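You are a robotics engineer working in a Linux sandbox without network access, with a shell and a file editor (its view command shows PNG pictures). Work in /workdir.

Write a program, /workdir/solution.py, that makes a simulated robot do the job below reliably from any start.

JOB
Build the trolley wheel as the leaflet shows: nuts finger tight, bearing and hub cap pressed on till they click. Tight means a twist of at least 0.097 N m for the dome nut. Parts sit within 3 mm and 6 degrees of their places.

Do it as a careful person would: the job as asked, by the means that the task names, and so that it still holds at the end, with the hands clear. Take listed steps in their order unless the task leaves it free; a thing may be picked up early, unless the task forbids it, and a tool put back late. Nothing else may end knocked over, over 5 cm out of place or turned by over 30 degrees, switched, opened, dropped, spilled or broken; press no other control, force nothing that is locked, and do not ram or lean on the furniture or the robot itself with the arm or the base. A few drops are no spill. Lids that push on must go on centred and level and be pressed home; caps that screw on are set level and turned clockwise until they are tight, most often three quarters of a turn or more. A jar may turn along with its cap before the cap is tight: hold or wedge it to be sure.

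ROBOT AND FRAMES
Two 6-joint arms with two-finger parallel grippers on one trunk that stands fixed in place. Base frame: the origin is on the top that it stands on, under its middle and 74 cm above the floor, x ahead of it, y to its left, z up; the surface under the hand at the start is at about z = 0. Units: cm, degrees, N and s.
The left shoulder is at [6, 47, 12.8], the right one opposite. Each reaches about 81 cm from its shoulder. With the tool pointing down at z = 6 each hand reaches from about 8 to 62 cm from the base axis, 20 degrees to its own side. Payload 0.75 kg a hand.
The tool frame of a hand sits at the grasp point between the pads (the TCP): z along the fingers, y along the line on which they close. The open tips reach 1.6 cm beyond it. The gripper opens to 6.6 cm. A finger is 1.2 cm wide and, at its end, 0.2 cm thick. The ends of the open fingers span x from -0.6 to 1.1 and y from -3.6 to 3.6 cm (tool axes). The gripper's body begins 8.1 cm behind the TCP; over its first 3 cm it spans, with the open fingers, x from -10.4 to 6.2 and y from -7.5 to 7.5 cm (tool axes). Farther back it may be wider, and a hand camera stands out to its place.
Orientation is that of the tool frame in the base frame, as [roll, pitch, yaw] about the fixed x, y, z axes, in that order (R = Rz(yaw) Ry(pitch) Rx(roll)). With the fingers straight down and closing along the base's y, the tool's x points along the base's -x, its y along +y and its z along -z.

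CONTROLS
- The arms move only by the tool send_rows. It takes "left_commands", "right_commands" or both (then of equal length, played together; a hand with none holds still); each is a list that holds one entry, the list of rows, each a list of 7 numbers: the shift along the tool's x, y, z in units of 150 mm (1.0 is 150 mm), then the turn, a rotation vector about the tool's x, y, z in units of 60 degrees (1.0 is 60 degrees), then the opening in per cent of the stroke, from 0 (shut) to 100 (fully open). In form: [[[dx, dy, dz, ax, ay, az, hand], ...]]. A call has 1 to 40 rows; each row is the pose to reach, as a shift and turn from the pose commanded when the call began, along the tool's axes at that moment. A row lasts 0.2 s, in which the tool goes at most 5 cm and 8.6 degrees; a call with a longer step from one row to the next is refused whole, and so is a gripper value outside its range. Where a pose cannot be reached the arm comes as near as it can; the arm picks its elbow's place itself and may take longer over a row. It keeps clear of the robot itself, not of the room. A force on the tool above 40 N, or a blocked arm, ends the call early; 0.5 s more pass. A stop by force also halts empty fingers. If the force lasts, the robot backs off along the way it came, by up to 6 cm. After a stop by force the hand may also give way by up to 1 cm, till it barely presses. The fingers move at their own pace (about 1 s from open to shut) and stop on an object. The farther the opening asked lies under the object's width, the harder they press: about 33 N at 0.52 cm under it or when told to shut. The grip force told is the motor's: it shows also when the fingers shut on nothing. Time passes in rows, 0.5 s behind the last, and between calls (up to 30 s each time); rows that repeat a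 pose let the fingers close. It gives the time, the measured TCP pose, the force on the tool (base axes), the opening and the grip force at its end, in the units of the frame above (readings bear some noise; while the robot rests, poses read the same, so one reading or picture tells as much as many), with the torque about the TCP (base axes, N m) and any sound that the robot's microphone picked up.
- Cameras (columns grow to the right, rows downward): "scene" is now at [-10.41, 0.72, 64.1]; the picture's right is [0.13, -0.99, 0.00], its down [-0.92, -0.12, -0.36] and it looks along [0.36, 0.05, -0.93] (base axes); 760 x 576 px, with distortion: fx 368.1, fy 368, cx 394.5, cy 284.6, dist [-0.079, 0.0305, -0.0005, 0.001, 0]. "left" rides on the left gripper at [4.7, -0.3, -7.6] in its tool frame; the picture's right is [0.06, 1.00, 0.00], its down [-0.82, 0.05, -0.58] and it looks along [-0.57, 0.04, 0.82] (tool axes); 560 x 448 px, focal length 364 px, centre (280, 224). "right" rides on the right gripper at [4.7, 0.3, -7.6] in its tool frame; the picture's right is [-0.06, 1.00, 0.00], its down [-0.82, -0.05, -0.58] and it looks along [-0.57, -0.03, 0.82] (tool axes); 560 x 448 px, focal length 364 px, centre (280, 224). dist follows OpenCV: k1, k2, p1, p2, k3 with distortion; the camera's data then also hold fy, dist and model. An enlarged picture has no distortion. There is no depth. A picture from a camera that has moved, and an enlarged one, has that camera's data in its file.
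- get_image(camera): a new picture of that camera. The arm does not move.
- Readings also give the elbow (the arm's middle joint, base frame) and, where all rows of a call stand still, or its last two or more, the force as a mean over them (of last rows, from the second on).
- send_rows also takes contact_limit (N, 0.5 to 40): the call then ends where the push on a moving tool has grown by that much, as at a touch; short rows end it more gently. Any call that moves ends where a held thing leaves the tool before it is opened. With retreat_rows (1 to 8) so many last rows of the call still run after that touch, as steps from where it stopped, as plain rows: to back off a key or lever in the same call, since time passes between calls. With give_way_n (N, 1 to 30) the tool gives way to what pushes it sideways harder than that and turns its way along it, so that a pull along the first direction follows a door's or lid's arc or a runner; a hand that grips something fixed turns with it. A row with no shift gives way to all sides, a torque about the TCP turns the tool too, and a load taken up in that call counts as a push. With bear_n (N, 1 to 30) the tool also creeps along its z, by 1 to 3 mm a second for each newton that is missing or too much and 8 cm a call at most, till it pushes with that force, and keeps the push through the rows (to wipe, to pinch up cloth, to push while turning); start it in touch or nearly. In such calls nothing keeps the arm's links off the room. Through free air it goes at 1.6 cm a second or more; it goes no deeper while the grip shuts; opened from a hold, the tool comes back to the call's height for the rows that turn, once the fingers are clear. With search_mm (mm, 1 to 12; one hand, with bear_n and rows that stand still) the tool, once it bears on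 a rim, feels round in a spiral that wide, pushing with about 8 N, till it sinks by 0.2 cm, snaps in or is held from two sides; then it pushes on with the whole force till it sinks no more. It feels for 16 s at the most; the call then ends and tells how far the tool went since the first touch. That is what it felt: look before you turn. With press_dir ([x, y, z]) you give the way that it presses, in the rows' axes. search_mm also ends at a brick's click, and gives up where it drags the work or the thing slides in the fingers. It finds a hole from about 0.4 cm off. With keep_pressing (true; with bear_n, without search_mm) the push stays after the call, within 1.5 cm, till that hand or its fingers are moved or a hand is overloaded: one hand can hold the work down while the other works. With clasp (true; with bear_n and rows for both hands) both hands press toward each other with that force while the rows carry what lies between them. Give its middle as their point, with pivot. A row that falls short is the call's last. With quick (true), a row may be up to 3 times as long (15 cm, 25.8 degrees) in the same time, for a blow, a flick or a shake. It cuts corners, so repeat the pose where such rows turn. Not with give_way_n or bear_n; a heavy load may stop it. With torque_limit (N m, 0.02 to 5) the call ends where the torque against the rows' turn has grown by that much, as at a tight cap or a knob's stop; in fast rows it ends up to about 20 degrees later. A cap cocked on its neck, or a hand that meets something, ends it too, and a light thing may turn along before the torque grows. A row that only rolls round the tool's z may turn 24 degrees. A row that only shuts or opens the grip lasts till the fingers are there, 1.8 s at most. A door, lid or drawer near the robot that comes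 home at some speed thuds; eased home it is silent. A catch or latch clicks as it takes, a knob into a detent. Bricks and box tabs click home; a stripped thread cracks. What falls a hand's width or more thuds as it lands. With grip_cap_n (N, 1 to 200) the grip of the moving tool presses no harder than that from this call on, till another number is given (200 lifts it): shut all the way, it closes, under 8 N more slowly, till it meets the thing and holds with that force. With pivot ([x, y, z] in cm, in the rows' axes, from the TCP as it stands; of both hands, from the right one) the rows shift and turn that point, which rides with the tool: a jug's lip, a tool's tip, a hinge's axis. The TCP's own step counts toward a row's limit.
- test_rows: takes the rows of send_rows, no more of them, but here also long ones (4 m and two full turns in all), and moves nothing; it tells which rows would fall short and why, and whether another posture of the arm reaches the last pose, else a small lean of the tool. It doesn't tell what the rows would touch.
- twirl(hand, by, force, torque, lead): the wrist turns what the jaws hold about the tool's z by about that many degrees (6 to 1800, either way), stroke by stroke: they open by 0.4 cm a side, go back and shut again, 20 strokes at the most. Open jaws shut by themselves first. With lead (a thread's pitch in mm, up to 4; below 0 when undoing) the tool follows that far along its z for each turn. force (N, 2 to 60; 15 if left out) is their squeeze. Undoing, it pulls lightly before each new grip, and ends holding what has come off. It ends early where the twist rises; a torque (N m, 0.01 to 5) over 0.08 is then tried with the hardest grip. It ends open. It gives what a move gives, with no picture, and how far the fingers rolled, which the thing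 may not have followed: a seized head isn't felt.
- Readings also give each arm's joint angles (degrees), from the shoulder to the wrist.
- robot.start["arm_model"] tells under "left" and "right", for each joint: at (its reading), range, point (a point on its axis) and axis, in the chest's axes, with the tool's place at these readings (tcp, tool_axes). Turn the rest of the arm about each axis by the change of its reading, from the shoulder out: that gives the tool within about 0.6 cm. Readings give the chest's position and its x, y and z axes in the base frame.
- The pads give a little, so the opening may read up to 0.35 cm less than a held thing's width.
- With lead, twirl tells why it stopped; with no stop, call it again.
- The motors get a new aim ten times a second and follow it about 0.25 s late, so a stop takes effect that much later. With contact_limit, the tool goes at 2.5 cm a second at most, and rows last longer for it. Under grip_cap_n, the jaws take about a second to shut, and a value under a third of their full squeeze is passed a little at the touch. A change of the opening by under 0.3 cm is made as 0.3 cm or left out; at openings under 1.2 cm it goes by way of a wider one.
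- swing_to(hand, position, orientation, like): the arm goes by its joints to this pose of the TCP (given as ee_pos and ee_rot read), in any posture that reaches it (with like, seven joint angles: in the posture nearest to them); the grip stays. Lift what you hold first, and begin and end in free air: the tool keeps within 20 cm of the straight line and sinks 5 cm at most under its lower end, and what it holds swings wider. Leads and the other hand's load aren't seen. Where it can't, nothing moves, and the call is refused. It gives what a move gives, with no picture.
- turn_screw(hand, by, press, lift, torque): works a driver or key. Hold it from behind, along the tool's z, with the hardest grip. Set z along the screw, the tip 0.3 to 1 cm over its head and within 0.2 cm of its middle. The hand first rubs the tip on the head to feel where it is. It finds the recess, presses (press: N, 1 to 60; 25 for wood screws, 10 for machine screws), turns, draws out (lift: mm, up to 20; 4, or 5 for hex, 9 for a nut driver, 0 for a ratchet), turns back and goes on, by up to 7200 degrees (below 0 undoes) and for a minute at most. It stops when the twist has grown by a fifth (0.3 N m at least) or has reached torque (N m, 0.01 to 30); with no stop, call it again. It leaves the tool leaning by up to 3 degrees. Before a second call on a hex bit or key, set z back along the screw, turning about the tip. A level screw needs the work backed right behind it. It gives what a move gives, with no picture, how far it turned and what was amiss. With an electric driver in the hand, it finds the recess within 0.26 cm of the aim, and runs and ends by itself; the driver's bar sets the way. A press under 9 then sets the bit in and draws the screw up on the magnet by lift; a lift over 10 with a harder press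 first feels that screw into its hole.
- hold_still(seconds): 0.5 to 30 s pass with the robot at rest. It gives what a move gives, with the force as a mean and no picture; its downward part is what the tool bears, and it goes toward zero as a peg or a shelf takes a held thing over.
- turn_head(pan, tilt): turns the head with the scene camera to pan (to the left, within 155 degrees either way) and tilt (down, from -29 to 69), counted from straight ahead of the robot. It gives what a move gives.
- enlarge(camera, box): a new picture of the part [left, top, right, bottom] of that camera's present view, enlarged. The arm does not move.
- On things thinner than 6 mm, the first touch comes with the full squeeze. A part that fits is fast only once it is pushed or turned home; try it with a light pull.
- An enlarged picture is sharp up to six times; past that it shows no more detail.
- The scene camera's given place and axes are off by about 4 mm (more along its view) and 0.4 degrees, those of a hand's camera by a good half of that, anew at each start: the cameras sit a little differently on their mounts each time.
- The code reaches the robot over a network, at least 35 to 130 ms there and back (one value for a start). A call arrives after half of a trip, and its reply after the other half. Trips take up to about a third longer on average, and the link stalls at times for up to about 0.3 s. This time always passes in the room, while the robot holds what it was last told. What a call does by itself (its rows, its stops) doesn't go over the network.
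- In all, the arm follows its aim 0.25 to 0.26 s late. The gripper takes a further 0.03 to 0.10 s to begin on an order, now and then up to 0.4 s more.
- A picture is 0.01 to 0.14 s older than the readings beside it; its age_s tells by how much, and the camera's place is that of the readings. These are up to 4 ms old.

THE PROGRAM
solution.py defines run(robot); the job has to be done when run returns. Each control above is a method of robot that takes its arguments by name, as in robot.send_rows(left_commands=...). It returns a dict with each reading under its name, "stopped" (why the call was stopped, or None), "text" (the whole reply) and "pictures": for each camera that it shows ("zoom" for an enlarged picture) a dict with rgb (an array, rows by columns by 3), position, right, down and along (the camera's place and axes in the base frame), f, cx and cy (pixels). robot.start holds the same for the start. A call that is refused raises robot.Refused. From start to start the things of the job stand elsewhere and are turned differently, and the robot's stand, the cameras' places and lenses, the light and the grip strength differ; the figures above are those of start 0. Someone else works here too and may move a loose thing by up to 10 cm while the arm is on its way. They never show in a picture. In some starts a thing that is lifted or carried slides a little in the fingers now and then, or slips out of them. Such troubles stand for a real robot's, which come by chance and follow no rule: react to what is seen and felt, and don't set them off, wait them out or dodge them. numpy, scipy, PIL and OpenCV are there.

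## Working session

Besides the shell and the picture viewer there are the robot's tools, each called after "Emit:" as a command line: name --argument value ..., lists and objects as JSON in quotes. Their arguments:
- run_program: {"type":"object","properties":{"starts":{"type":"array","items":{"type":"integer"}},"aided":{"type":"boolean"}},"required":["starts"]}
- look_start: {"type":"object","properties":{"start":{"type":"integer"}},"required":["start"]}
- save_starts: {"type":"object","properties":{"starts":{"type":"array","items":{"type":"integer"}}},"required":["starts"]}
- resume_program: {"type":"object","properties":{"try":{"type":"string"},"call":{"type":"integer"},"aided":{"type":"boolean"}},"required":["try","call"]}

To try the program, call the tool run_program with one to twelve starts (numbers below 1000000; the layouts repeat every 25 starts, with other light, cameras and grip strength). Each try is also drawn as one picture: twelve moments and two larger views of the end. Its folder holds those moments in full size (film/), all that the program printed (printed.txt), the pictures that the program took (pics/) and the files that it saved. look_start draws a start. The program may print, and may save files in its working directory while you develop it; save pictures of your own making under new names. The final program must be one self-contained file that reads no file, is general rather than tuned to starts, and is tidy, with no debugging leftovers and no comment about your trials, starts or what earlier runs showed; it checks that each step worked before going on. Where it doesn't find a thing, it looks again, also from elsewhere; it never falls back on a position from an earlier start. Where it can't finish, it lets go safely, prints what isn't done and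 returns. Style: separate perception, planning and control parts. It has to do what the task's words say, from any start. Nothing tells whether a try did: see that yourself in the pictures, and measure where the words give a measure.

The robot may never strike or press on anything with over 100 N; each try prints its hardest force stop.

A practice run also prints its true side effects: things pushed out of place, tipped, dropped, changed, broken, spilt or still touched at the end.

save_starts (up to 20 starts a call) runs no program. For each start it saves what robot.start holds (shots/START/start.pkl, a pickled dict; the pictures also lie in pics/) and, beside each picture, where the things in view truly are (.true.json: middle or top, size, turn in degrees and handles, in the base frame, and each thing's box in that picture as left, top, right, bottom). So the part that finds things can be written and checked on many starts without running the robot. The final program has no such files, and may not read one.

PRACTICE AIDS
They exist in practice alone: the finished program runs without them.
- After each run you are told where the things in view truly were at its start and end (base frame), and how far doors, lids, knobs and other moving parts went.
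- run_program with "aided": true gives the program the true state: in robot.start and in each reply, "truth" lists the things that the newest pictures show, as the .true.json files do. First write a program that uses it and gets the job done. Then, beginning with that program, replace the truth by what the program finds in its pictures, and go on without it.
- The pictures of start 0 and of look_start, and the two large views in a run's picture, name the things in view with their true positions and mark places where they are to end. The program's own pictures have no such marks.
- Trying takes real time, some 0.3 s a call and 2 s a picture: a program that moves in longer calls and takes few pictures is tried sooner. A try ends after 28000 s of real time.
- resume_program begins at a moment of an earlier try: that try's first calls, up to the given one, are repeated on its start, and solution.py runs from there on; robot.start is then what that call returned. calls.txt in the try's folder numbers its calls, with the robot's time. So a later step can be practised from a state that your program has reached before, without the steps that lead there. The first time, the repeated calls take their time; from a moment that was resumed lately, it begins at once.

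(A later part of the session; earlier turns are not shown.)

```bash
cd /workdir && wc -l src/* && cat src/a_base.py src/f_kin.py src/g_arm.py
```

```text
   123 src/a_base.py
   234 src/b_edges.py
   224 src/c_parts.py
   143 src/d_find.py
   100 src/e_hand.py
    45 src/f_kin.py
   334 src/g_arm.py
    30 src/h_room.py
   370 src/j_bench.py
   478 src/k_build.py
  2081 total
"""Builds the trolley wheel: tyre, outer rim half, four dome nuts, spacer tube, bearing, hub cap.

Lengths are in cm. A pose is a 4 x 4 matrix. The file has four parts: geometry, perception,
control and planning.
"""
import re

import cv2
import numpy as np
from scipy.spatial.transform import Rotation

# ======================================================================================
# Geometry
# ======================================================================================
AHEAD, _, UP = np.eye(3)


def unit(vector):
    return vector / np.linalg.norm(vector)


def pose(position=(0, 0, 0), rotation=None):
    result = np.eye(4)
    result[:3, 3] = position
    if rotation is not None:
        result[:3, :3] = rotation
    return result


def turn(rotvec):
    return Rotation.from_rotvec(rotvec).as_matrix()


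def turn_z(degrees):
    return turn([0, 0, np.radians(degrees)])


def turn_y(degrees):
    return turn([0, np.radians(degrees), 0])


def rotvec_of(rotation):
    return Rotation.from_matrix(rotation).as_rotvec()


def inverse(frame):
    return pose(-frame[:3, :3].T @ frame[:3, 3], frame[:3, :3].T)


def apply(frame, points):
    return np.asarray(points, float) @ frame[:3, :3].T + frame[:3, 3]


def nudge(step):
    """The pose for a small step: a shift followed by a rotation vector in radians."""
    return pose(step[:3], turn(step[3:]))


def difference(goal, now):
    """The shift and rotation vector from one pose to another, in the axes they are given in."""
    return np.r_[goal[:3, 3] - now[:3, 3], rotvec_of(goal[:3, :3] @ now[:3, :3].T)]


def raised(frame, height):
    return pose([0, 0, height]) @ frame


def heading(vector):
    return float(np.degrees(np.arctan2(vector[1], vector[0])))


def direction(degrees):
    return np.array([np.cos(np.radians(degrees)), np.sin(np.radians(degrees)), 0.0])


def wrap(angle, period=360.0):
    return (angle + period / 2) % period - period / 2


def yaw_of(frame):
    return heading(frame[:3, 0])


def tilt_of(frame):
    return float(np.degrees(np.arccos(min(1.0, abs(frame[2, 2])))))


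def flat_distance(a, b):
    return float(np.hypot(a[0] - b[0], a[1] - b[1]))


def standing(position, yaw=0.0):
    """The pose of a part that stands upright."""
    return pose(position, turn_z(yaw))


def pointing_down(position, facing, pitch=0.0):
    """The pose of a tool with its fingers down and its camera looking towards `facing`."""
    return pose(position, turn_z(facing) @ turn_y(pitch) @ np.diag([-1.0, 1.0, -1.0]))


def facing_of(tool):
    return heading(tool[:3, 1]) - 90.0


def spokes(count):
    angle = (np.arange(count) + 0.5) * 2 * np.pi / count
    return np.c_[np.cos(angle), np.sin(angle), np.zeros(count)]


def along_rays(points, eye, height):
    """Where the rays from `eye` through the points pass a height."""
    share = (height - eye[2]) / np.minimum(points[..., 2:] - eye[2], -1.0)
    return eye + (points - eye) * share


def clearance(points, posts):
    """How far points stay outside upright cylinders (x, y, radius, bottom, top); below zero is inside one."""
    x, y, radius, bottom, top = np.array(posts, float).T[:, :, None]
    aside = np.hypot(points[:, 0] - x, points[:, 1] - y) - radius
    return float(np.maximum(aside, np.maximum(points[:, 2] - top, bottom - points[:, 2])).min())


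# ======================================================================================
# Control: an arm's kinematics
# ======================================================================================
class Chain:
    """The six joints of an arm. Angles are in radians."""

    def __init__(self, model, chest):
        self.used = [k for k, axis in enumerate(model["axis"]) if np.linalg.norm(axis) > 0.5]
        self.zero = np.radians(model["at"])[self.used]
        self.low, self.high = np.radians(model["range"])[self.used].T
        self.points = apply(chest, np.array(model["point"])[self.used])
        axes = np.array(model["axis"])[self.used] @ chest[:3, :3].T
        self.axes = axes / np.linalg.norm(axes, axis=1, keepdims=True)
        u, _, v = np.linalg.svd(np.transpose(model["tool_axes"]))
        self.tool = chest @ pose(model["tcp"], u @ v)

    def frames(self, angles):
        """The tool's pose, and the joints' points and axes."""
        moved, points, axes = np.eye(4), [], []
        for point, axis, rotation in zip(self.points, self.axes, turn(self.axes * (angles - self.zero)[:, None])):
            points.append(moved[:3, :3] @ point + moved[:3, 3])
            axes.append(moved[:3, :3] @ axis)
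            moved = moved @ pose(point - rotation @ point, rotation)
        return moved @ self.tool, np.array(points), np.array(axes)

    def forward(self, angles):
        return self.frames(angles)[0]

    def jacobian(self, angles):
        tool, points, axes = self.frames(angles)
        return np.c_[np.cross(axes, tool[:3, 3] - points), axes].T

    def solve(self, goal, angles):
        """The angles near the given ones that put the tool at `goal`; None if there are none."""
        scale = np.array([1, 1, 1, 20, 20, 20])
        for _ in range(60):
            miss = difference(goal, self.forward(angles)) * scale
            if np.abs(miss).max() < 1e-3:
                return angles
            slope = self.jacobian(angles) * scale[:, None]
            step = np.linalg.solve(slope.T @ slope + 0.05 * np.eye(6), slope.T @ miss)
            angles = angles + step / max(1.0, np.abs(step).max() / 0.4)
        return None


# ======================================================================================
# Control: moving an arm whose joints are soft and stick
# ======================================================================================
FULL_OPENING = 6.6
TIP = 1.58                    # the fingertips lie this far beyond the tool's origin
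MAST = np.array([-4.0, 0.0])  # where the mast passes the height of a travelling gripper
MAST_ROOM, BASE_ROOM = 17.0, 20.0
LEAST_BEND = np.radians(30)
JOINT_STIFFNESS = np.array([4.0, 5.5])  # of shoulder and elbow, in N m per degree


class Failure(Exception):
    """A step that could not be done."""


class WheelLost(Failure):
    """The wheel has to be found anew."""


def take_picture(robot, camera, box=None):
    if box is None:
        return Picture(robot.get_image(camera=camera)["pictures"][camera])
    return Picture(robot.enlarge(camera=camera, box=box)["pictures"]["zoom"])


def straight(start, goal, pace):
    """Poses on the straight way to `goal`, at most `pace` cm and 6 degrees apart."""
    step = difference(goal, start)
    count = int(np.ceil(max(np.linalg.norm(step[:3]) / pace, np.degrees(np.linalg.norm(step[3:])) / 6, 0.5)))
    return [pose(start[:3, 3] + step[:3] * k / count, turn(step[3:] * k / count) @ start[:3, :3])
            for k in range(1, count + 1)]


def away_from(position, centre, room):
    away = position[:2] - centre[:2]
    return np.r_[centre[:2] + away * max(1.0, room / np.linalg.norm(away)), position[2]]


def through(corners, pace):
    path = []
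    for before, after in zip(corners, corners[1:]):
        if np.abs(difference(after, before)).max() > 1e-3:
            path += straight(before, after, pace)
    return path or corners[-1:]


class Arm:
    """One arm. Its goals are true poses of the tool; it turns them into commands that allow for the
    calibration and for how far each joint trails its command in either direction."""

    def __init__(self, robot, side):
        start = robot.start
        self.robot, self.side = robot, side
        self.chain = Chain(start["arm_model"][side], pose(start["chest position"], np.transpose(start["chest axes"])))
        self.shoulder = self.chain.points[1]
        self.clockwise = np.sign(self.chain.axes[5] @ self.chain.tool[:3, 2])
        self.lens = Picture(start["pictures"][side])
        self.told_mount = inverse(self.chain.tool) @ self.lens.camera
        self.calibration = Calibration(self.chain, self.told_mount)
        self.camera_fit = 0.75    # how well the fingers' edges matched when the camera's mount was last set
        self.extra_trail = {1: np.zeros(6), -1: np.zeros(6)}
        self.opening = FULL_OPENING
        self.aim = None           # the commanded joint angles; None when the robot has changed them
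        self.clicked = False      # whether a click was heard since this was last cleared
        self.read(start)

    # ---- readings ----
    def read(self, reply):
        self.width = reply[self.side + "_width"]
        self.clicked |= bool(re.search("heard.*(snap|click)", reply["text"]))
        joints = np.radians(reply[self.side + "_joint angles"])[self.chain.used]
        rotation = Rotation.from_euler("xyz", reply[self.side + "_ee_rot"], degrees=True).as_matrix()
        angles = self.chain.solve(pose(reply[self.side + "_ee_pos"], rotation), joints)
        self.angles = joints if angles is None else angles
        return reply

    @property
    def tool(self):
        return self.calibration.tool(self.angles)

    @property
    def rolled(self):
        """How far the last joint is turned, in degrees, clockwise as seen along the fingers."""
        return self.clockwise * float(np.degrees(self.angles[5]))

    def bearing(self, position):
        return heading(np.asarray(position)[:2] - self.shoulder[:2])

    def reach(self, position):
        return flat_distance(position, self.shoulder)

    def fit_camera(self):
        """Finds how the camera sits on the hand, from a picture of the open fingers."""
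        fit = fit_fingers(take_picture(self.robot, self.side), self.told_mount, self.width)
        note("fingers", self.side, fit.share, difference(inverse(fit.place), self.told_mount))
        if fit.share > self.camera_fit:
            self.calibration.given_mount, self.camera_fit = inverse(fit.place), fit.share

    def look(self, box=None):
        """A picture from the hand's camera, or a box of it enlarged, with its true pose and the fingers masked."""
        if self.camera_fit < 0.85 and self.width > FULL_OPENING - 0.2:
            self.fit_camera()
        picture = take_picture(self.robot, self.side, box)
        angles = self.chain.solve(picture.camera @ inverse(self.told_mount), self.angles)
        self.angles = self.angles if angles is None else angles
        picture.camera = self.tool @ self.calibration.mount()
        hide_fingers(picture, self.calibration.mount(), self.width)
        return picture

    def look_at(self, point, radius):
        self.lens.camera = self.tool @ self.calibration.mount()
        return self.look(self.lens.box_round(point, radius))

    def viewpoint(self, target, facing, distance, pitch=0.0, angle=20.0):
        """The tool's pose from which the camera has `target` at a distance, `angle` degrees off the fingers."""
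        rotation = pointing_down((0, 0, 0), facing, pitch)[:3, :3]
        return pose(target - rotation @ (self.told_mount[:3, 3] + distance * turn_y(-angle) @ UP), rotation)

    # ---- commands ----
    def trail(self, angles, way):
        """How far each joint's command must lead it while it turns in the direction `way`."""
        reach = self.reach(self.chain.forward(angles)[:3, 3])
        usual = ([0.2, 0.6 - 0.017 * reach, 0.1, 0.1, 0.1, 0.2] if way > 0 else
                 [-0.2, -0.05 * reach, -0.65, -0.1, -0.22, -0.2])
        return np.radians(usual) + self.extra_trail[way]

    def lead(self, force=None):
        """How far the command must lead each joint for the hand to bear down with a force. With none, it is
        the middle of the joints' play, where the hand stays and presses on nothing."""
        lead = (self.trail(self.angles, 1) + self.trail(self.angles, -1)) / 2
        if force is not None:
            torques = -self.chain.jacobian(self.angles)[2, 1:3] * force / 100
            lead[1:3] = self.trail(self.angles, 1)[1:3] + np.radians(torques / JOINT_STIFFNESS)
        return lead

    def rows(self, aims, opening):
        """Rows that lead through the given commanded joint angles."""
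        start = self.chain.forward(self.aim)
        poses = [self.chain.forward(aim) for aim in aims]
        return [self.row(inverse(start) @ each, opening) for each in poses]

    @staticmethod
    def row(step, opening):
        return [*map(float, step[:3, 3] / 15), *map(float, np.degrees(rotvec_of(step[:3, :3])) / 60),
                float(np.clip(100 * opening / FULL_OPENING, 0, 100))]

    def send(self, rows, **options):
        return self.read(self.robot.send_rows(**{self.side + "_commands": [rows]}, **options))

    def command(self, aims, **options):
        """Leads the joints' command through the given angles. Gives the robot's reply."""
        reply = self.send(self.rows(aims, self.opening), **options)
        self.aim = None if "short" in reply["text"] else self.angles if reply["stopped"] else aims[-1]
        return reply

    def take_command(self):
        """Gives the arm a known command where it stands, but with a straight elbow bent, as that could fold
        either way. Only for free air."""
        aim = self.angles + self.lead() + max(0.0, LEAST_BEND - self.angles[2]) * np.array([0, -0.53, 1, 0, -0.47, 0])
        goal = self.chain.forward(aim)
        orientation = Rotation.from_matrix(goal[:3, :3]).as_euler("xyz", degrees=True)
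        like = np.zeros(7)
        like[self.chain.used] = np.degrees(aim)
        try:
            self.read(self.robot.swing_to(hand=self.side, position=goal[:3, 3].tolist(),
                                          orientation=orientation.tolist(), like=like.tolist()))
        except self.robot.Refused:
            self.read(self.robot.hold_still(seconds=0.5))
        self.aim = aim

    def plan(self, path):
        """The joint angles along a path of true poses, or None where one is out of reach."""
        if self.aim is None:
            self.take_command()
        angles, result = self.angles, []
        for goal in path:
            angles = self.calibration.angles_for(goal, angles)
            if angles is None or np.any(angles < self.chain.low + 0.05) or np.any(angles > self.chain.high - 0.05):
                return None
            result.append(angles)
        return result

    def follow(self, path, opening=None, free=True, **options):
        """Moves through a list of true poses, one row each. `free` says that nothing is touched on
        the way, so that the move tells how far the joints trail."""
        self.opening = self.opening if opening is None else opening
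        targets = self.plan(path)
        if targets is None:
            raise Failure("a pose is out of the %s arm's reach" % self.side)
        aims, before = [], self.angles
        lead = self.aim - self.angles
        last_run = np.zeros(6)  # how far each joint has turned since it last reversed
        for target in targets:
            step = target - before
            wanted = np.where(step > 0, self.trail(target, 1), self.trail(target, -1))
            change = (wanted - lead) * np.minimum(1, np.abs(step) / np.radians(0.08))
            lead = lead + change
            last_run = np.where(last_run * step > 0, last_run + step, np.where(np.abs(step) > 2e-4, step, last_run))
            if np.abs(change).max() > np.radians(0.5):
                aims.append(before + lead)
            aims.append(target + lead)
            before = target
        aims = self.within_row_limits(aims) + aims[-1:]
        for first in range(0, len(aims), 20):
            reply = self.command(aims[first:first + 20], **options)
            if reply["stopped"] or self.aim is None:
                note("force", reply[self.side + "_force"], np.degrees(np.array(aims[first:first + 20]) - self.angles)[:8])
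                raise Failure("the %s arm was stopped: %s" % (self.side, reply["stopped"] or "it fell short"))
        note("moved", self.side, self.tool[:3, 3], difference(self.tool, path[-1])[:3], np.degrees(self.aim - self.angles), np.degrees(last_run))
        if free:
            for way in (1, -1):
                error = self.aim - self.angles - self.trail(self.angles, way)
                self.extra_trail[way] += 0.5 * np.clip(error, -0.02, 0.02) * (last_run * way > np.radians(0.25))

    def within_row_limits(self, aims):
        result, before = [], self.aim
        for aim in aims:
            step = difference(self.chain.forward(aim), self.chain.forward(before))
            count = int(np.ceil(max(np.linalg.norm(step[:3]) / 4.5, np.degrees(np.linalg.norm(step[3:])) / 8, 0.5)))
            result += [before + (aim - before) * k / count for k in range(1, count + 1)]
            before = aim
        return result

    def can_follow(self, path, opening, then=()):
        """Whether a path, and some further poses near its end, are in reach and clear of the robot itself."""
        targets = self.plan(path + list(then))
        if targets is None:
            return False
        picked = np.unique(np.r_[np.linspace(0, len(path) - 1, 30).round(), len(path):len(targets)].astype(int))
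        rows = self.rows([targets[k] for k in picked], opening)
        try:
            reply = self.robot.test_rows(**{self.side + "_commands": [rows]})
        except self.robot.Refused:
            return False
        return "every row is in reach" in reply["text"]

    def move(self, goal, pace=2.5, **options):
        self.follow(straight(self.tool, goal, pace), **options)

    def lift(self, height, pace=1.0, **options):
        self.move(raised(self.tool, height), pace, **options)

    def settle(self, goal, tolerance=0.06, run_up=1.5, tries=6):
        """Comes to rest at `goal`, taking a run-up from above as often as the joints stick short of it."""
        side = np.cross(UP, direction(self.bearing(goal[:3, 3])))
        start = pose(run_up * (UP + 0.25 * side - 0.2 * np.cross(side, UP))) @ goal
        for _ in range(tries):
            self.move(start)
            self.follow(straight(start, goal, 0.5))
            miss = difference(self.tool, goal)
            if np.linalg.norm(miss[:2]) < tolerance and abs(miss[2]) < 2.5 * tolerance:
                break

    def in_the_open(self, position):
        return away_from(away_from(position, MAST, MAST_ROOM), self.shoulder, BASE_ROOM)

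    def route(self, goal, height):
        """A way to `goal`: up to `height`, across, clear of the mast and the arm's base, then down."""
        start = self.tool
        if flat_distance(start[:3, 3], goal[:3, 3]) < 6 and min(start[2, 3], goal[2, 3]) > height - 6 \
                and np.linalg.norm(difference(goal, start)[3:]) < np.radians(45):
            return straight(start, goal, 2.5)
        ends = [pose(np.r_[end[:2, 3], max(end[2, 3], height)], end[:3, :3]) for end in (start, goal)]
        places = [self.in_the_open(end[:3, 3]) for end in ends]
        twists = [wrap(facing_of(end) - self.bearing(end[:3, 3])) for end in ends]
        leans = [rotvec_of(turn_z(-facing_of(end)) @ end[:3, :3] @ np.diag([-1.0, 1.0, -1.0])) for end in ends]
        count = int(np.ceil(max(np.linalg.norm(places[1] - places[0]) / 2.5, abs(twists[1] - twists[0]) / 6, 1)))
        corners = [start, ends[0]]
        for share in np.arange(count + 1) / count:
            place, twist, lean = (first + share * (last - first) for first, last in (places, twists, leans))
            place = self.in_the_open(place)
            corners.append(pose(place, turn_z(self.bearing(place) + twist) @ turn(lean) @ np.diag([-1.0, 1.0, -1.0])))
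        return through(corners + [ends[1], goal], 3.0)

    def travel(self, goal, height=15.0, **options):
        self.follow(self.route(goal, height), **options)

    # ---- fingers and forces ----
    def grip(self, opening, **options):
        """Opens or shuts the fingers where the hand is."""
        self.opening = opening
        self.send([self.row(np.eye(4), opening)] * 2, **options)

    def holds(self, width):
        return self.opening == 0 and width - 0.45 < self.width < width + 0.3

    def back_off(self, distance):
        """Draws the hand back along its fingers, whatever its command has become."""
        count = int(np.ceil(distance))
        self.send([self.row(pose(-UP * distance * k / count), self.opening) for k in range(1, count + 1)])
        self.aim = None

    def let_go(self):
        """Lowers the hand till it touches, opens it and draws it back."""
        down = self.tool[:3, :3].T @ -UP * max(self.tool[2, 3] - TIP, 0.0)
        self.send([self.row(pose(down * k / 30), self.opening) for k in range(1, 31)], contact_limit=8)
        self.grip(FULL_OPENING)
        self.back_off(6)

    def seek(self, force, width):
        """Bears down and feels round in a spiral till what it holds sinks in."""
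        self.send([self.row(np.eye(4), self.opening)] * 10, bear_n=force, search_mm=10 * width)
        self.aim = None

    def over(self, anchor):
        """The pose `anchor`, but at the hand's present height and roll."""
        roll = turn_z(facing_of(self.tool) - facing_of(anchor))
        return pose(np.r_[anchor[:2, 3], self.tool[2, 3]], roll @ anchor[:3, :3])

    def angles_over(self, anchor):
        angles = self.calibration.angles_for(self.over(anchor), self.angles)
        if angles is None or self.aim is None:
            raise Failure("the %s hand has lost its place" % self.side)
        return angles

    def bear(self, anchor, force=None):
        """Presses straight down over `anchor`; with no force, lets up. Gives the robot's reply."""
        goal = self.angles_over(anchor) + self.lead(force)
        aims = self.within_row_limits([(self.aim + goal) / 2, goal])
        return self.command(aims + aims[-1:] * (1 if force is None else 3))

    def roll(self, anchor, degrees, pace, force=None):
        """Turns the hand clockwise about its fingers by `pace` degrees a row, bearing down with a force or none.
        Gives how many degrees the wrist then lags behind its command."""
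        start = self.angles_over(anchor) + self.lead(force)
        start[5] = self.aim[5]
        count, stroke = int(np.ceil(abs(degrees) / pace)), np.eye(6)[5] * np.radians(degrees) * self.clockwise
        aims = self.within_row_limits([start]) + [start + stroke * k / count for k in range(1, count + 1)]
        reply = self.command(aims + aims[-1:])
        if self.aim is None or reply["stopped"]:
            raise Failure("the %s hand could not turn: %s" % (self.side, reply["stopped"] or "it fell short"))
        return abs(np.degrees(self.aim[5] - self.angles[5]))
```

```bash
cd /workdir && cat src/h_room.py src/j_bench.py
```

```text
# ======================================================================================
# Planning: room for the hand
# ======================================================================================
# Upright cylinders round the robot's mast (x, y, radius, bottom, top), an arm's base (radius, bottom, top)
# and the block that the spacer tube stands on (radius, top).
MAST_POSTS = [(0, 0, 6.0, 0, 5.0), (0, 0, 4.7, 0, 10.0),
              *((2 - 0.3 * z, 0, 3.8, z - 3, z + 3) for z in range(12, 45, 5))]
BASE_POSTS = [(10.5, 0, 2.0), (6.5, 0, 15.0)]
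BLOCK_POSTS = [(4.2, 1.8), (1.3, 3.2)]


def hand_points(opening):
    """Points on the outside of the hand and on the camera's line of sight, in the tool's frame."""
    points = [(1.5, 0, -1.5), (3.0, 0, -4.5)]
    for z, back, front, thick in ((TIP, -0.2, 0.8, 0.2), (0.5, -0.5, 1.1, 0.7), (-0.6, -0.9, 1.4, 1.15),
                                  (-2.0, -1.4, 1.8, 1.8), (-4.1, -2.2, 2.3, 2.7)):
        points += [(x, side * (opening / 2 + y), z) for x in (back, front) for y in (0, thick) for side in (-1, 1)]
    for z in (-7.6, -11.0):
        points += [(x, y, z) for x in (-3, 3) for y in (-7.5, -4, 0, 4, 7.5)]
        points += [(x, y, z) for x in (-10.4, -7, 6.2) for y in (-2, 2)]
    return np.r_[points, 4.5 * spokes(8) - 15 * UP, 4.5 * spokes(8) - 20 * UP]


def crowding(tool, opening, posts):
    """A cost for how far the hand reaches into things, or towards the table's long edges, where the leaflet stands."""
    points = apply(tool, hand_points(opening))
    beyond = (np.abs(points[:, 0] - 13) - 20 - 0.3 * points[:, 2])[np.abs(points[:, 1]) < 37]
    return 10 * max(0.0, -clearance(points, posts)) + 0.5 * beyond.max(initial=0.0)


# ======================================================================================
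# Planning: looking for parts, picking them up and setting them down
# ======================================================================================
PAD = 0.3            # the middle of the finger pads lies this far along the tool's x
TYRE_WALL = 7.42     # radius of the middle of the tyre's wall
CARRY = 8.0          # height of a carried part's underside
TYRE_SAG = 3.0       # how far the tyre's free side may hang down
RIGHTING = 38        # the pitch at which to grip a lying part, so that the hand clears the table once it stands
LOOKOUTS = [(16, 20), (4, 22), (30, 20), (22, 40)]


def upright(frame, height=0.0):
    """A pose stood upright about the point at `height` on its axis."""
    return standing(apply(frame, height * UP) - height * UP, yaw_of(frame))


def nearest_yaw(yaw, wanted, symmetry):
    return wanted + wrap(yaw - wanted, symmetry) if symmetry else wanted


def grasp_of(kind, part, facing, pitch=0.0, side=0):
    """The tool's pose for gripping a part. The tyre is taken by its wall, on the tool's one `side`.
    Pitched fingers have their lowest corner near the part's middle."""
    tool = pointing_down(part[:3, 3] + kind.tips * UP, facing, pitch)
    return tool @ pose([0.35 * np.sign(pitch) - PAD * (pitch != 0 or kind is not NUT), side * TYRE_WALL, -TIP])


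def opening_for(kind):
    return min(FULL_OPENING, kind.width + (0.7 if kind is STUDDED else 1.5))


def carry_height(kind):
    return CARRY + kind.tips + TIP + (TYRE_SAG if kind is TYRE else 0.0)


class Load:
    """A part in a hand. `held` is its pose in the tool's frame, `gripped` was that when the fingers shut."""

    def __init__(self, arm, kind, held):
        self.arm, self.kind, self.held, self.gripped = arm, kind, held, held

    @property
    def pose(self):
        return self.arm.tool @ self.held


class Bench:
    """What is known of the table, and the handling of the parts on it."""

    def __init__(self, robot):
        self.robot = robot
        self.arms = [Arm(robot, side) for side in ("left", "right")]
        self.fixtures = MAST_POSTS + [(*arm.shoulder[:2], *post) for arm in self.arms for post in BASE_POSTS]
        self.loose = {TYRE: 1, OUTER: 1, CAP: 1, BEARING: 1, TUBE: 1, NUT: 4}
        self.spots = {kind: [] for kind in self.loose}
        self.block = []          # cylinders round the block that the tube has been taken off
        self.wheel = None
        self.witness = None      # the arm that has measured the wheel's pose
        self.stage = STUDDED     # what the wheel looks like by now
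        self.nuts = {}           # stud -> whether the nut on it is tight
        self.moved = False       # whether the wheel has been moved since its nuts were counted
        self.load = None
        self.tried = []          # the poses chosen in this step, and in its failed attempts
        self.shunned = []

    # ---- room ----
    def arm_for(self, position):
        arm = min(self.arms, key=lambda arm: arm.reach(position))
        self.park(self.other(arm))
        return arm

    def other(self, arm):
        return self.arms[1 - self.arms.index(arm)]

    def park(self, arm):
        home = pointing_down(arm.shoulder * [1, 1, 0] + [24, 0, 22], 0)
        if np.linalg.norm(difference(home, arm.tool)[:3]) > 3:
            if arm.plan(arm.route(home, 16)) is None:
                arm.move(pointing_down(arm.tool[:3, 3] + 2 * UP, facing_of(arm.tool)))
            arm.travel(home, 16)

    def obstacles(self, leaving=None):
        """Cylinders round all that stands on the table, but for the part at `leaving`."""
        things = [(kind, spot) for kind, spots in self.spots.items() for spot in spots]
        things.append((self.stage, self.wheel[:3, 3]))
        return self.fixtures + self.block + [post for kind, spot in things for post in kind.posts_at(spot, 0.4)
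                                             if leaving is None or flat_distance(spot, leaving) > 1.5]

    def choose(self, arm, options, opening, height, rise=0.0, leaving=None):
        """The cheapest of the (cost, pose, ...) options that the hand can come down to from `rise` above,
        with some room to spare."""
        posts = self.obstacles(leaving)

        def cost(option):
            own_cost, tool = option[:2]
            twist = abs(wrap(facing_of(tool) - arm.bearing(tool[:3, 3])))
            failed = sum(np.abs(difference(tool, other) * [1, 1, 1, 8, 8, 8]).max() < 1.5 for other in self.shunned)
            return own_cost + twist / 90 + 100 * (twist > 165) + failed + crowding(tool, opening, posts)

        for option in sorted(options, key=cost)[:50]:
            goal = option[1]
            spare = [pose(0.6 * direction(angle) + z * UP) @ goal for z in (1.5, -0.3) for angle in (0, 90, 180, 270)]
            if arm.can_follow(arm.route(raised(goal, rise), height), opening, spare):
                note("chose", cost(option), goal[:3, 3], wrap(facing_of(goal) - arm.bearing(goal[:3, 3])), tilt_of(goal))
                self.tried.append(goal)
                return option[1:]
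        raise Failure("the %s hand has no room there" % arm.side)

    def free_spots(self, arm, kind, near):
        """(cost, place) for the nearest places where a part can be set down with room round it."""
        posts = self.obstacles()
        places = [place for place in TABLE if 5 < place[0] < 31 and abs(place[1]) < 47 and 24 < arm.reach(place) < 48
                  and flat_distance(place, MAST) > 21]
        costs = [flat_distance(place, near) / 10 + 2 * max(0.0, kind.posts[0][0] + 3.5 - clearance(place[None], posts))
                 for place in places]
        return [(costs[k], places[k]) for k in np.argsort(costs)[:60]]

    # ---- looking ----
    def view(self, arm, target, distance, twist=0.0, height=14.0, angle=20.0):
        """Takes an empty hand to where its camera has a good view of a point."""
        facing = arm.bearing(target) + twist
        views = [(abs(pitch) / 20 + abs(aside) / 45, arm.viewpoint(target, facing + aside, distance, pitch, angle))
                 for aside in range(-90, 91, 30) for pitch in (0, -15, 15, -30)]
        arm.travel(self.choose(arm, views, FULL_OPENING, height)[0], height, opening=FULL_OPENING)

    def lookouts(self):
        """Yields picture takers that overlook the table: the scene camera, then the hands from several places."""
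        for arm in self.arms:
            self.park(arm)
        yield lambda box=None: take_picture(self.robot, "scene", box)
        for x, y in LOOKOUTS:
            for arm in self.arms:
                target = np.array([x, y * np.sign(arm.shoulder[1]), 0])
                self.park(self.other(arm))
                try:
                    self.view(arm, target, 32, height=18)
                except Failure:
                    continue
                yield arm.look

    def take_stock(self, look, sought=None):
        """Adds the loose parts that a camera shows to those that are known. A tube that is sought may be lying."""
        wanted = {kind: count for kind, count in {**self.loose, LYING_TUBE: 2 * (sought is TUBE)}.items() if count}
        posts = self.fixtures + self.stage.posts_at(self.wheel[:3, 3], 0.0)
        for kind, spots in spot_parts(look, wanted, posts).items():
            others = [old for old in self.spots[kind.stood_up] if all(flat_distance(old, new) > 2.5 for new in spots)]
            self.spots[kind.stood_up] = (spots + others)[:self.loose.get(kind)]

    def survey(self):
        for look in self.lookouts():
            self.take_stock(look)
            if all(len(self.spots[kind]) == count for kind, count in self.loose.items()):
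                return

    def wheel_picture(self, arm, point, radius):
        """A picture round a point, with the nuts on the wheel and the part in the hand masked."""
        picture = arm.look_at(point, radius)
        for stud in self.nuts:
            picture.hide_part(NUT, self.wheel @ pose(STUD_PLACES[stud] + FLANGE_TOP * UP))
        if not self.loose[CAP]:
            picture.hide_part(CAP, raised(self.wheel, SEATS[CAP]))
        if self.load and self.load.arm is arm and not self.load.kind.large:
            picture.hide_part(self.load.kind, self.load.pose)
        return picture

    def sight(self, arm, kind, guess, spread, again=False):
        """Measures a standing part with the hand's camera, which also refines the arm's calibration.
        `again` says that the arm has just seen the same part from elsewhere."""
        radius = kind.radius if kind is TYRE else min(kind.radius, 6)
        picture = self.wheel_picture(arm, apply(guess, kind.height / 2 * UP), radius + spread)
        fit = locate(picture, kind, guess, spread, 6.0 if kind.large else 0.3)
        if fit is None:
            return None
        if kind in LOOKALIKES:
            other, margin = LOOKALIKES[kind]
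            rival = locate(picture, other, fit.pose, 0.8, 2.0 if kind.large else 0.3)
            if rival and rival.share + margin > fit.share:
                return None
        flat = bool(kind.large and kind.symmetry)
        level = min((0.0, kind.level), key=lambda level: abs(fit.pose[2, 3] - level) + 0.6 * abs(guess[2, 3] - level))
        depth_error = 0.003 if flat else 0.03 if kind.stood_up in (NUT, TUBE) else 0.008
        level_fits = arm.calibration.learn(arm.angles, fit.place, level, depth_error, flat, again)
        camera = arm.tool @ arm.calibration.mount()
        seen = camera @ fit.place
        if level_fits and not kind.large:
            top = along_rays(apply(seen, kind.height * UP), camera[:3, 3], level + kind.height)
            seen[:3, 3] = top - kind.height * UP
        return seen

    def sight_wheel(self, arm, spread=3.0, again=False):
        """Measures the wheel, where it was last or else anywhere in the hand's view."""
        before, seen = self.wheel, self.sight(arm, self.stage, self.wheel, spread, again)
        if seen is None:
            points = [point for _, point in marks_in(arm.look(), self.stage.mark)]
            for point in sorted(points, key=lambda point: flat_distance(point, before[:3, 3])):
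                self.wheel = standing(point * [1, 1, 0], yaw_of(self.wheel))
                seen = self.sight(arm, self.stage, self.wheel, 3.0)
                if seen is not None:
                    break
            else:
                raise WheelLost("the wheel is not where it was")
        place, yaw = upright(seen, self.stage.mark.height)[:3, 3], nearest_yaw(yaw_of(seen), yaw_of(before), 90)
        self.wheel, self.witness = standing(place, yaw), arm
        self.moved |= flat_distance(place, before[:3, 3]) > 4 or abs(yaw - yaw_of(before)) > 15

    def look_over_wheel(self, arm):
        self.park(self.other(arm))
        self.view(arm, apply(self.wheel, 3 * UP), 24)
        self.sight_wheel(arm)

    def find_wheel(self):
        """Looks for the wheel all over the table."""
        yaw, self.moved = 0.0 if self.wheel is None else yaw_of(self.wheel), True
        for look in self.lookouts():
            spots = spot_parts(look, {self.stage: 2}, self.fixtures)[self.stage]
            for spot in sorted(spots, key=lambda spot: abs(spot[1])):
                self.wheel = standing(spot, yaw)
                arm = self.arm_for(spot)
                try:
                    self.view(arm, spot + 3 * UP, 26, height=18)
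                    return self.sight_wheel(arm, 4.0)
                except Failure:
                    continue
        raise Failure("the %s was not found" % self.stage.name)

    def calibrate(self, arm):
        """Two views of the wheel from different sides tell how the arm's readings are off."""
        self.park(self.other(arm))
        for distance, twist in ((24, 0), (20, 45 * np.sign(arm.shoulder[1]))):
            self.view(arm, apply(self.wheel, 3 * UP), distance, twist, 18)
            self.sight_wheel(arm, again=twist != 0)

    def inspect_spots(self, kind):
        """Takes a close look at the places where a kind of part was seen, till one is there."""
        while self.spots[kind]:
            spot = max(self.spots[kind], key=lambda spot: np.hypot(spot[0], spot[1]))
            arm = self.arm_for(spot)
            self.spots[kind] = [other for other in self.spots[kind] if other is not spot]
            try:
                self.view(arm, spot + kind.height / 2 * UP, 17 + kind.radius)
            except Failure:
                continue
            for shape in SHAPES.get(kind, [kind]):
                part = self.sight(arm, shape, standing(spot * [1, 1, not shape.lies]), 4.0)
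                if part is not None:
                    self.spots[kind] = ([part[:3, 3]] + self.spots[kind])[:self.loose[kind]]
                    return arm, shape, upright(part)
        return None

    def find(self, kind):
        """Gives the arm that has just seen a loose part, the kind as which it stands or lies there, and its pose."""
        found, lookouts = self.inspect_spots(kind), self.lookouts()
        while found is None:
            look = next(lookouts, None)
            if look is None:
                raise Failure("no %s was found" % kind.name)
            self.take_stock(look, kind)
            found = self.inspect_spots(kind)
        return found

    # ---- handling ----
    def grasps(self, arm, kind, part):
        """(cost, pose, facing, pitch, side) for the ways to grip a part."""
        if kind.lies:
            facings = yaw_of(part) + np.array([0, 180])
        elif kind is NUT:
            facings = yaw_of(part) + np.arange(0, 360, 60)
        elif kind is STUDDED:
            facings = yaw_of(part) + np.arange(45, 360, 90)
        else:
            facings = arm.bearing(part[:3, 3]) + np.arange(0, 360, 20)
        ways = [(3 * (pitch != 0) + abs(pitch) / 30, facing, pitch)
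                for facing in facings for pitch in ((0,) if kind.large else (0, -15, 15, -30, 30))]
        if kind.lies:
            ways += [(-3, yaw_of(part) + turned, RIGHTING) for turned in range(0, 360, kind.symmetry)]
        if kind is LYING_NUT:
            ways += [(4 + abs(pitch) / 30, facing + 90, pitch) for facing in facings for pitch in (0, -15, 15)]
        side = int(np.sign(arm.shoulder[1])) if kind is TYRE else 0
        return [(cost, grasp_of(kind, part, facing, pitch, side), facing, pitch, side) for cost, facing, pitch in ways]

    def grab(self, arm, kind, part):
        """Grips a part that the arm has seen, and lifts it a little."""
        opening, rise = opening_for(kind), max(3.5, kind.height - kind.tips + 2)
        grasp, facing, pitch, side = self.choose(arm, self.grasps(arm, kind, part), opening, 11, rise, part[:3, 3])
        arm.travel(raised(grasp, rise), 11, opening=FULL_OPENING if kind.large else opening + 1.0)
        seen = self.sight(arm, kind, part, 1.0, again=True)
        if seen is None or flat_distance(seen[:3, 3], part[:3, 3]) > 1.0:
            raise Failure("the %s is no longer where it was" % kind.name)
        if kind is not TYRE:
            yaw = nearest_yaw(yaw_of(seen), yaw_of(part), kind.symmetry)
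            facing += yaw - yaw_of(part)
            part = standing(seen[:3, 3], yaw if kind.large or kind is LYING_NUT else facing)
        grasp = grasp_of(kind, part, facing, pitch, side)
        arm.grip(opening)
        arm.settle(raised(grasp, rise - 2.5) if kind.large else grasp, 0.1 if kind.large else 0.06, 1.0)
        if kind.large:
            arm.move(grasp, 0.5)
        held = inverse(arm.tool) @ part
        held[1, 3] = -side * TYRE_WALL
        arm.grip(0)
        note("grabbed", kind.name, held[:3, 3], arm.width)
        if not arm.holds(kind.width):
            raise Failure("the fingers missed the %s" % kind.name)
        if kind is TUBE and part[2, 3] > TUBE.level / 2:
            self.block = [(*part[:2, 3], radius, -5.0, top) for radius, top in BLOCK_POSTS]
        if pitch == RIGHTING:
            kind, held = kind.stood_up, held @ pose([-kind.stood_up.height / 2, 0, kind.height / 2], turn_y(90))
        self.load = Load(arm, kind, held)
        if kind is not STUDDED:
            spots = self.spots[kind.stood_up]
            spots[:] = [spot for spot in spots if flat_distance(spot, part[:3, 3]) > 1.5]
        arm.lift(1.0 if kind is STUDDED else 3.0, 0.5, free=False)
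        return self.load

    def release(self, rise):
        arm, kind, self.load = self.load.arm, self.load.kind, None
        arm.grip(opening_for(kind) if kind.large else kind.width + 0.9)
        arm.lift(rise, free=False)

    def set_down(self, part, height):
        """Carries the load at a height to the pose `part` on the table, and lets go."""
        load = self.load
        load.arm.travel(raised(part, 1.0) @ inverse(load.held), height)
        load.arm.move(raised(part, -0.1) @ inverse(load.held), 0.3, free=False)
        self.release(load.kind.height - load.kind.tips + 2)

    def set_aside(self):
        """Sets the load down at a free place; a lying one so that it can be stood up from there. The hand
        goes across the arm's direction for a steep pitch, which would else straighten the wrist."""
        arm, kind, tool = self.load.arm, self.load.kind, inverse(self.load.held)
        twists = (-120, -90, -60, 60, 90, 120) if kind.lies or tilt_of(tool) > RIGHTING else range(-60, 61, 30)
        posts, options = self.obstacles(), []
        for cost, spot in self.free_spots(arm, kind, self.load.pose[:3, 3]):
            for twist in twists:
                part = standing(spot, arm.bearing(spot) + twist - (0 if kind.lies else facing_of(tool)))
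                next_grip = kind.lies * crowding(grasp_of(kind, part, yaw_of(part), RIGHTING), opening_for(kind), posts)
                options.append((cost + next_grip, part @ tool, part))
        _, part = self.choose(arm, options, 0, carry_height(kind), 1.0)
        self.set_down(part, carry_height(kind))
        self.spots[kind.stood_up].append(part[:3, 3])

    def fetch(self, kind):
        """Picks up a part with the hand upright. One that lies or is hemmed in is first stood at a free place."""
        for _ in range(8):
            load = self.grab(*self.find(kind))
            if load.kind is kind and tilt_of(load.held) < 8:
                return load
            self.set_aside()
        raise Failure("the %s cannot be taken with the hand upright" % kind.name)

    def clear_hands(self):
        """Sets down what is still held and parks the hands."""
        reply = self.robot.hold_still(seconds=0.5)
        for arm in self.arms:
            arm.read(reply)
            if not (self.load and self.load.arm is arm and arm.holds(self.load.kind.width)):
                self.load = None if self.load and self.load.arm is arm else self.load
                arm.grip(min(FULL_OPENING, arm.width + 0.8))
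            if arm.tool[2, 3] < 13:
                arm.back_off(4)
        if self.load:
            self.park(self.other(self.load.arm))
            if self.load.kind is STUDDED:
                self.set_down(self.wheel, 0.0)
            else:
                self.set_aside()
        for arm in self.arms:
            self.park(arm)
```

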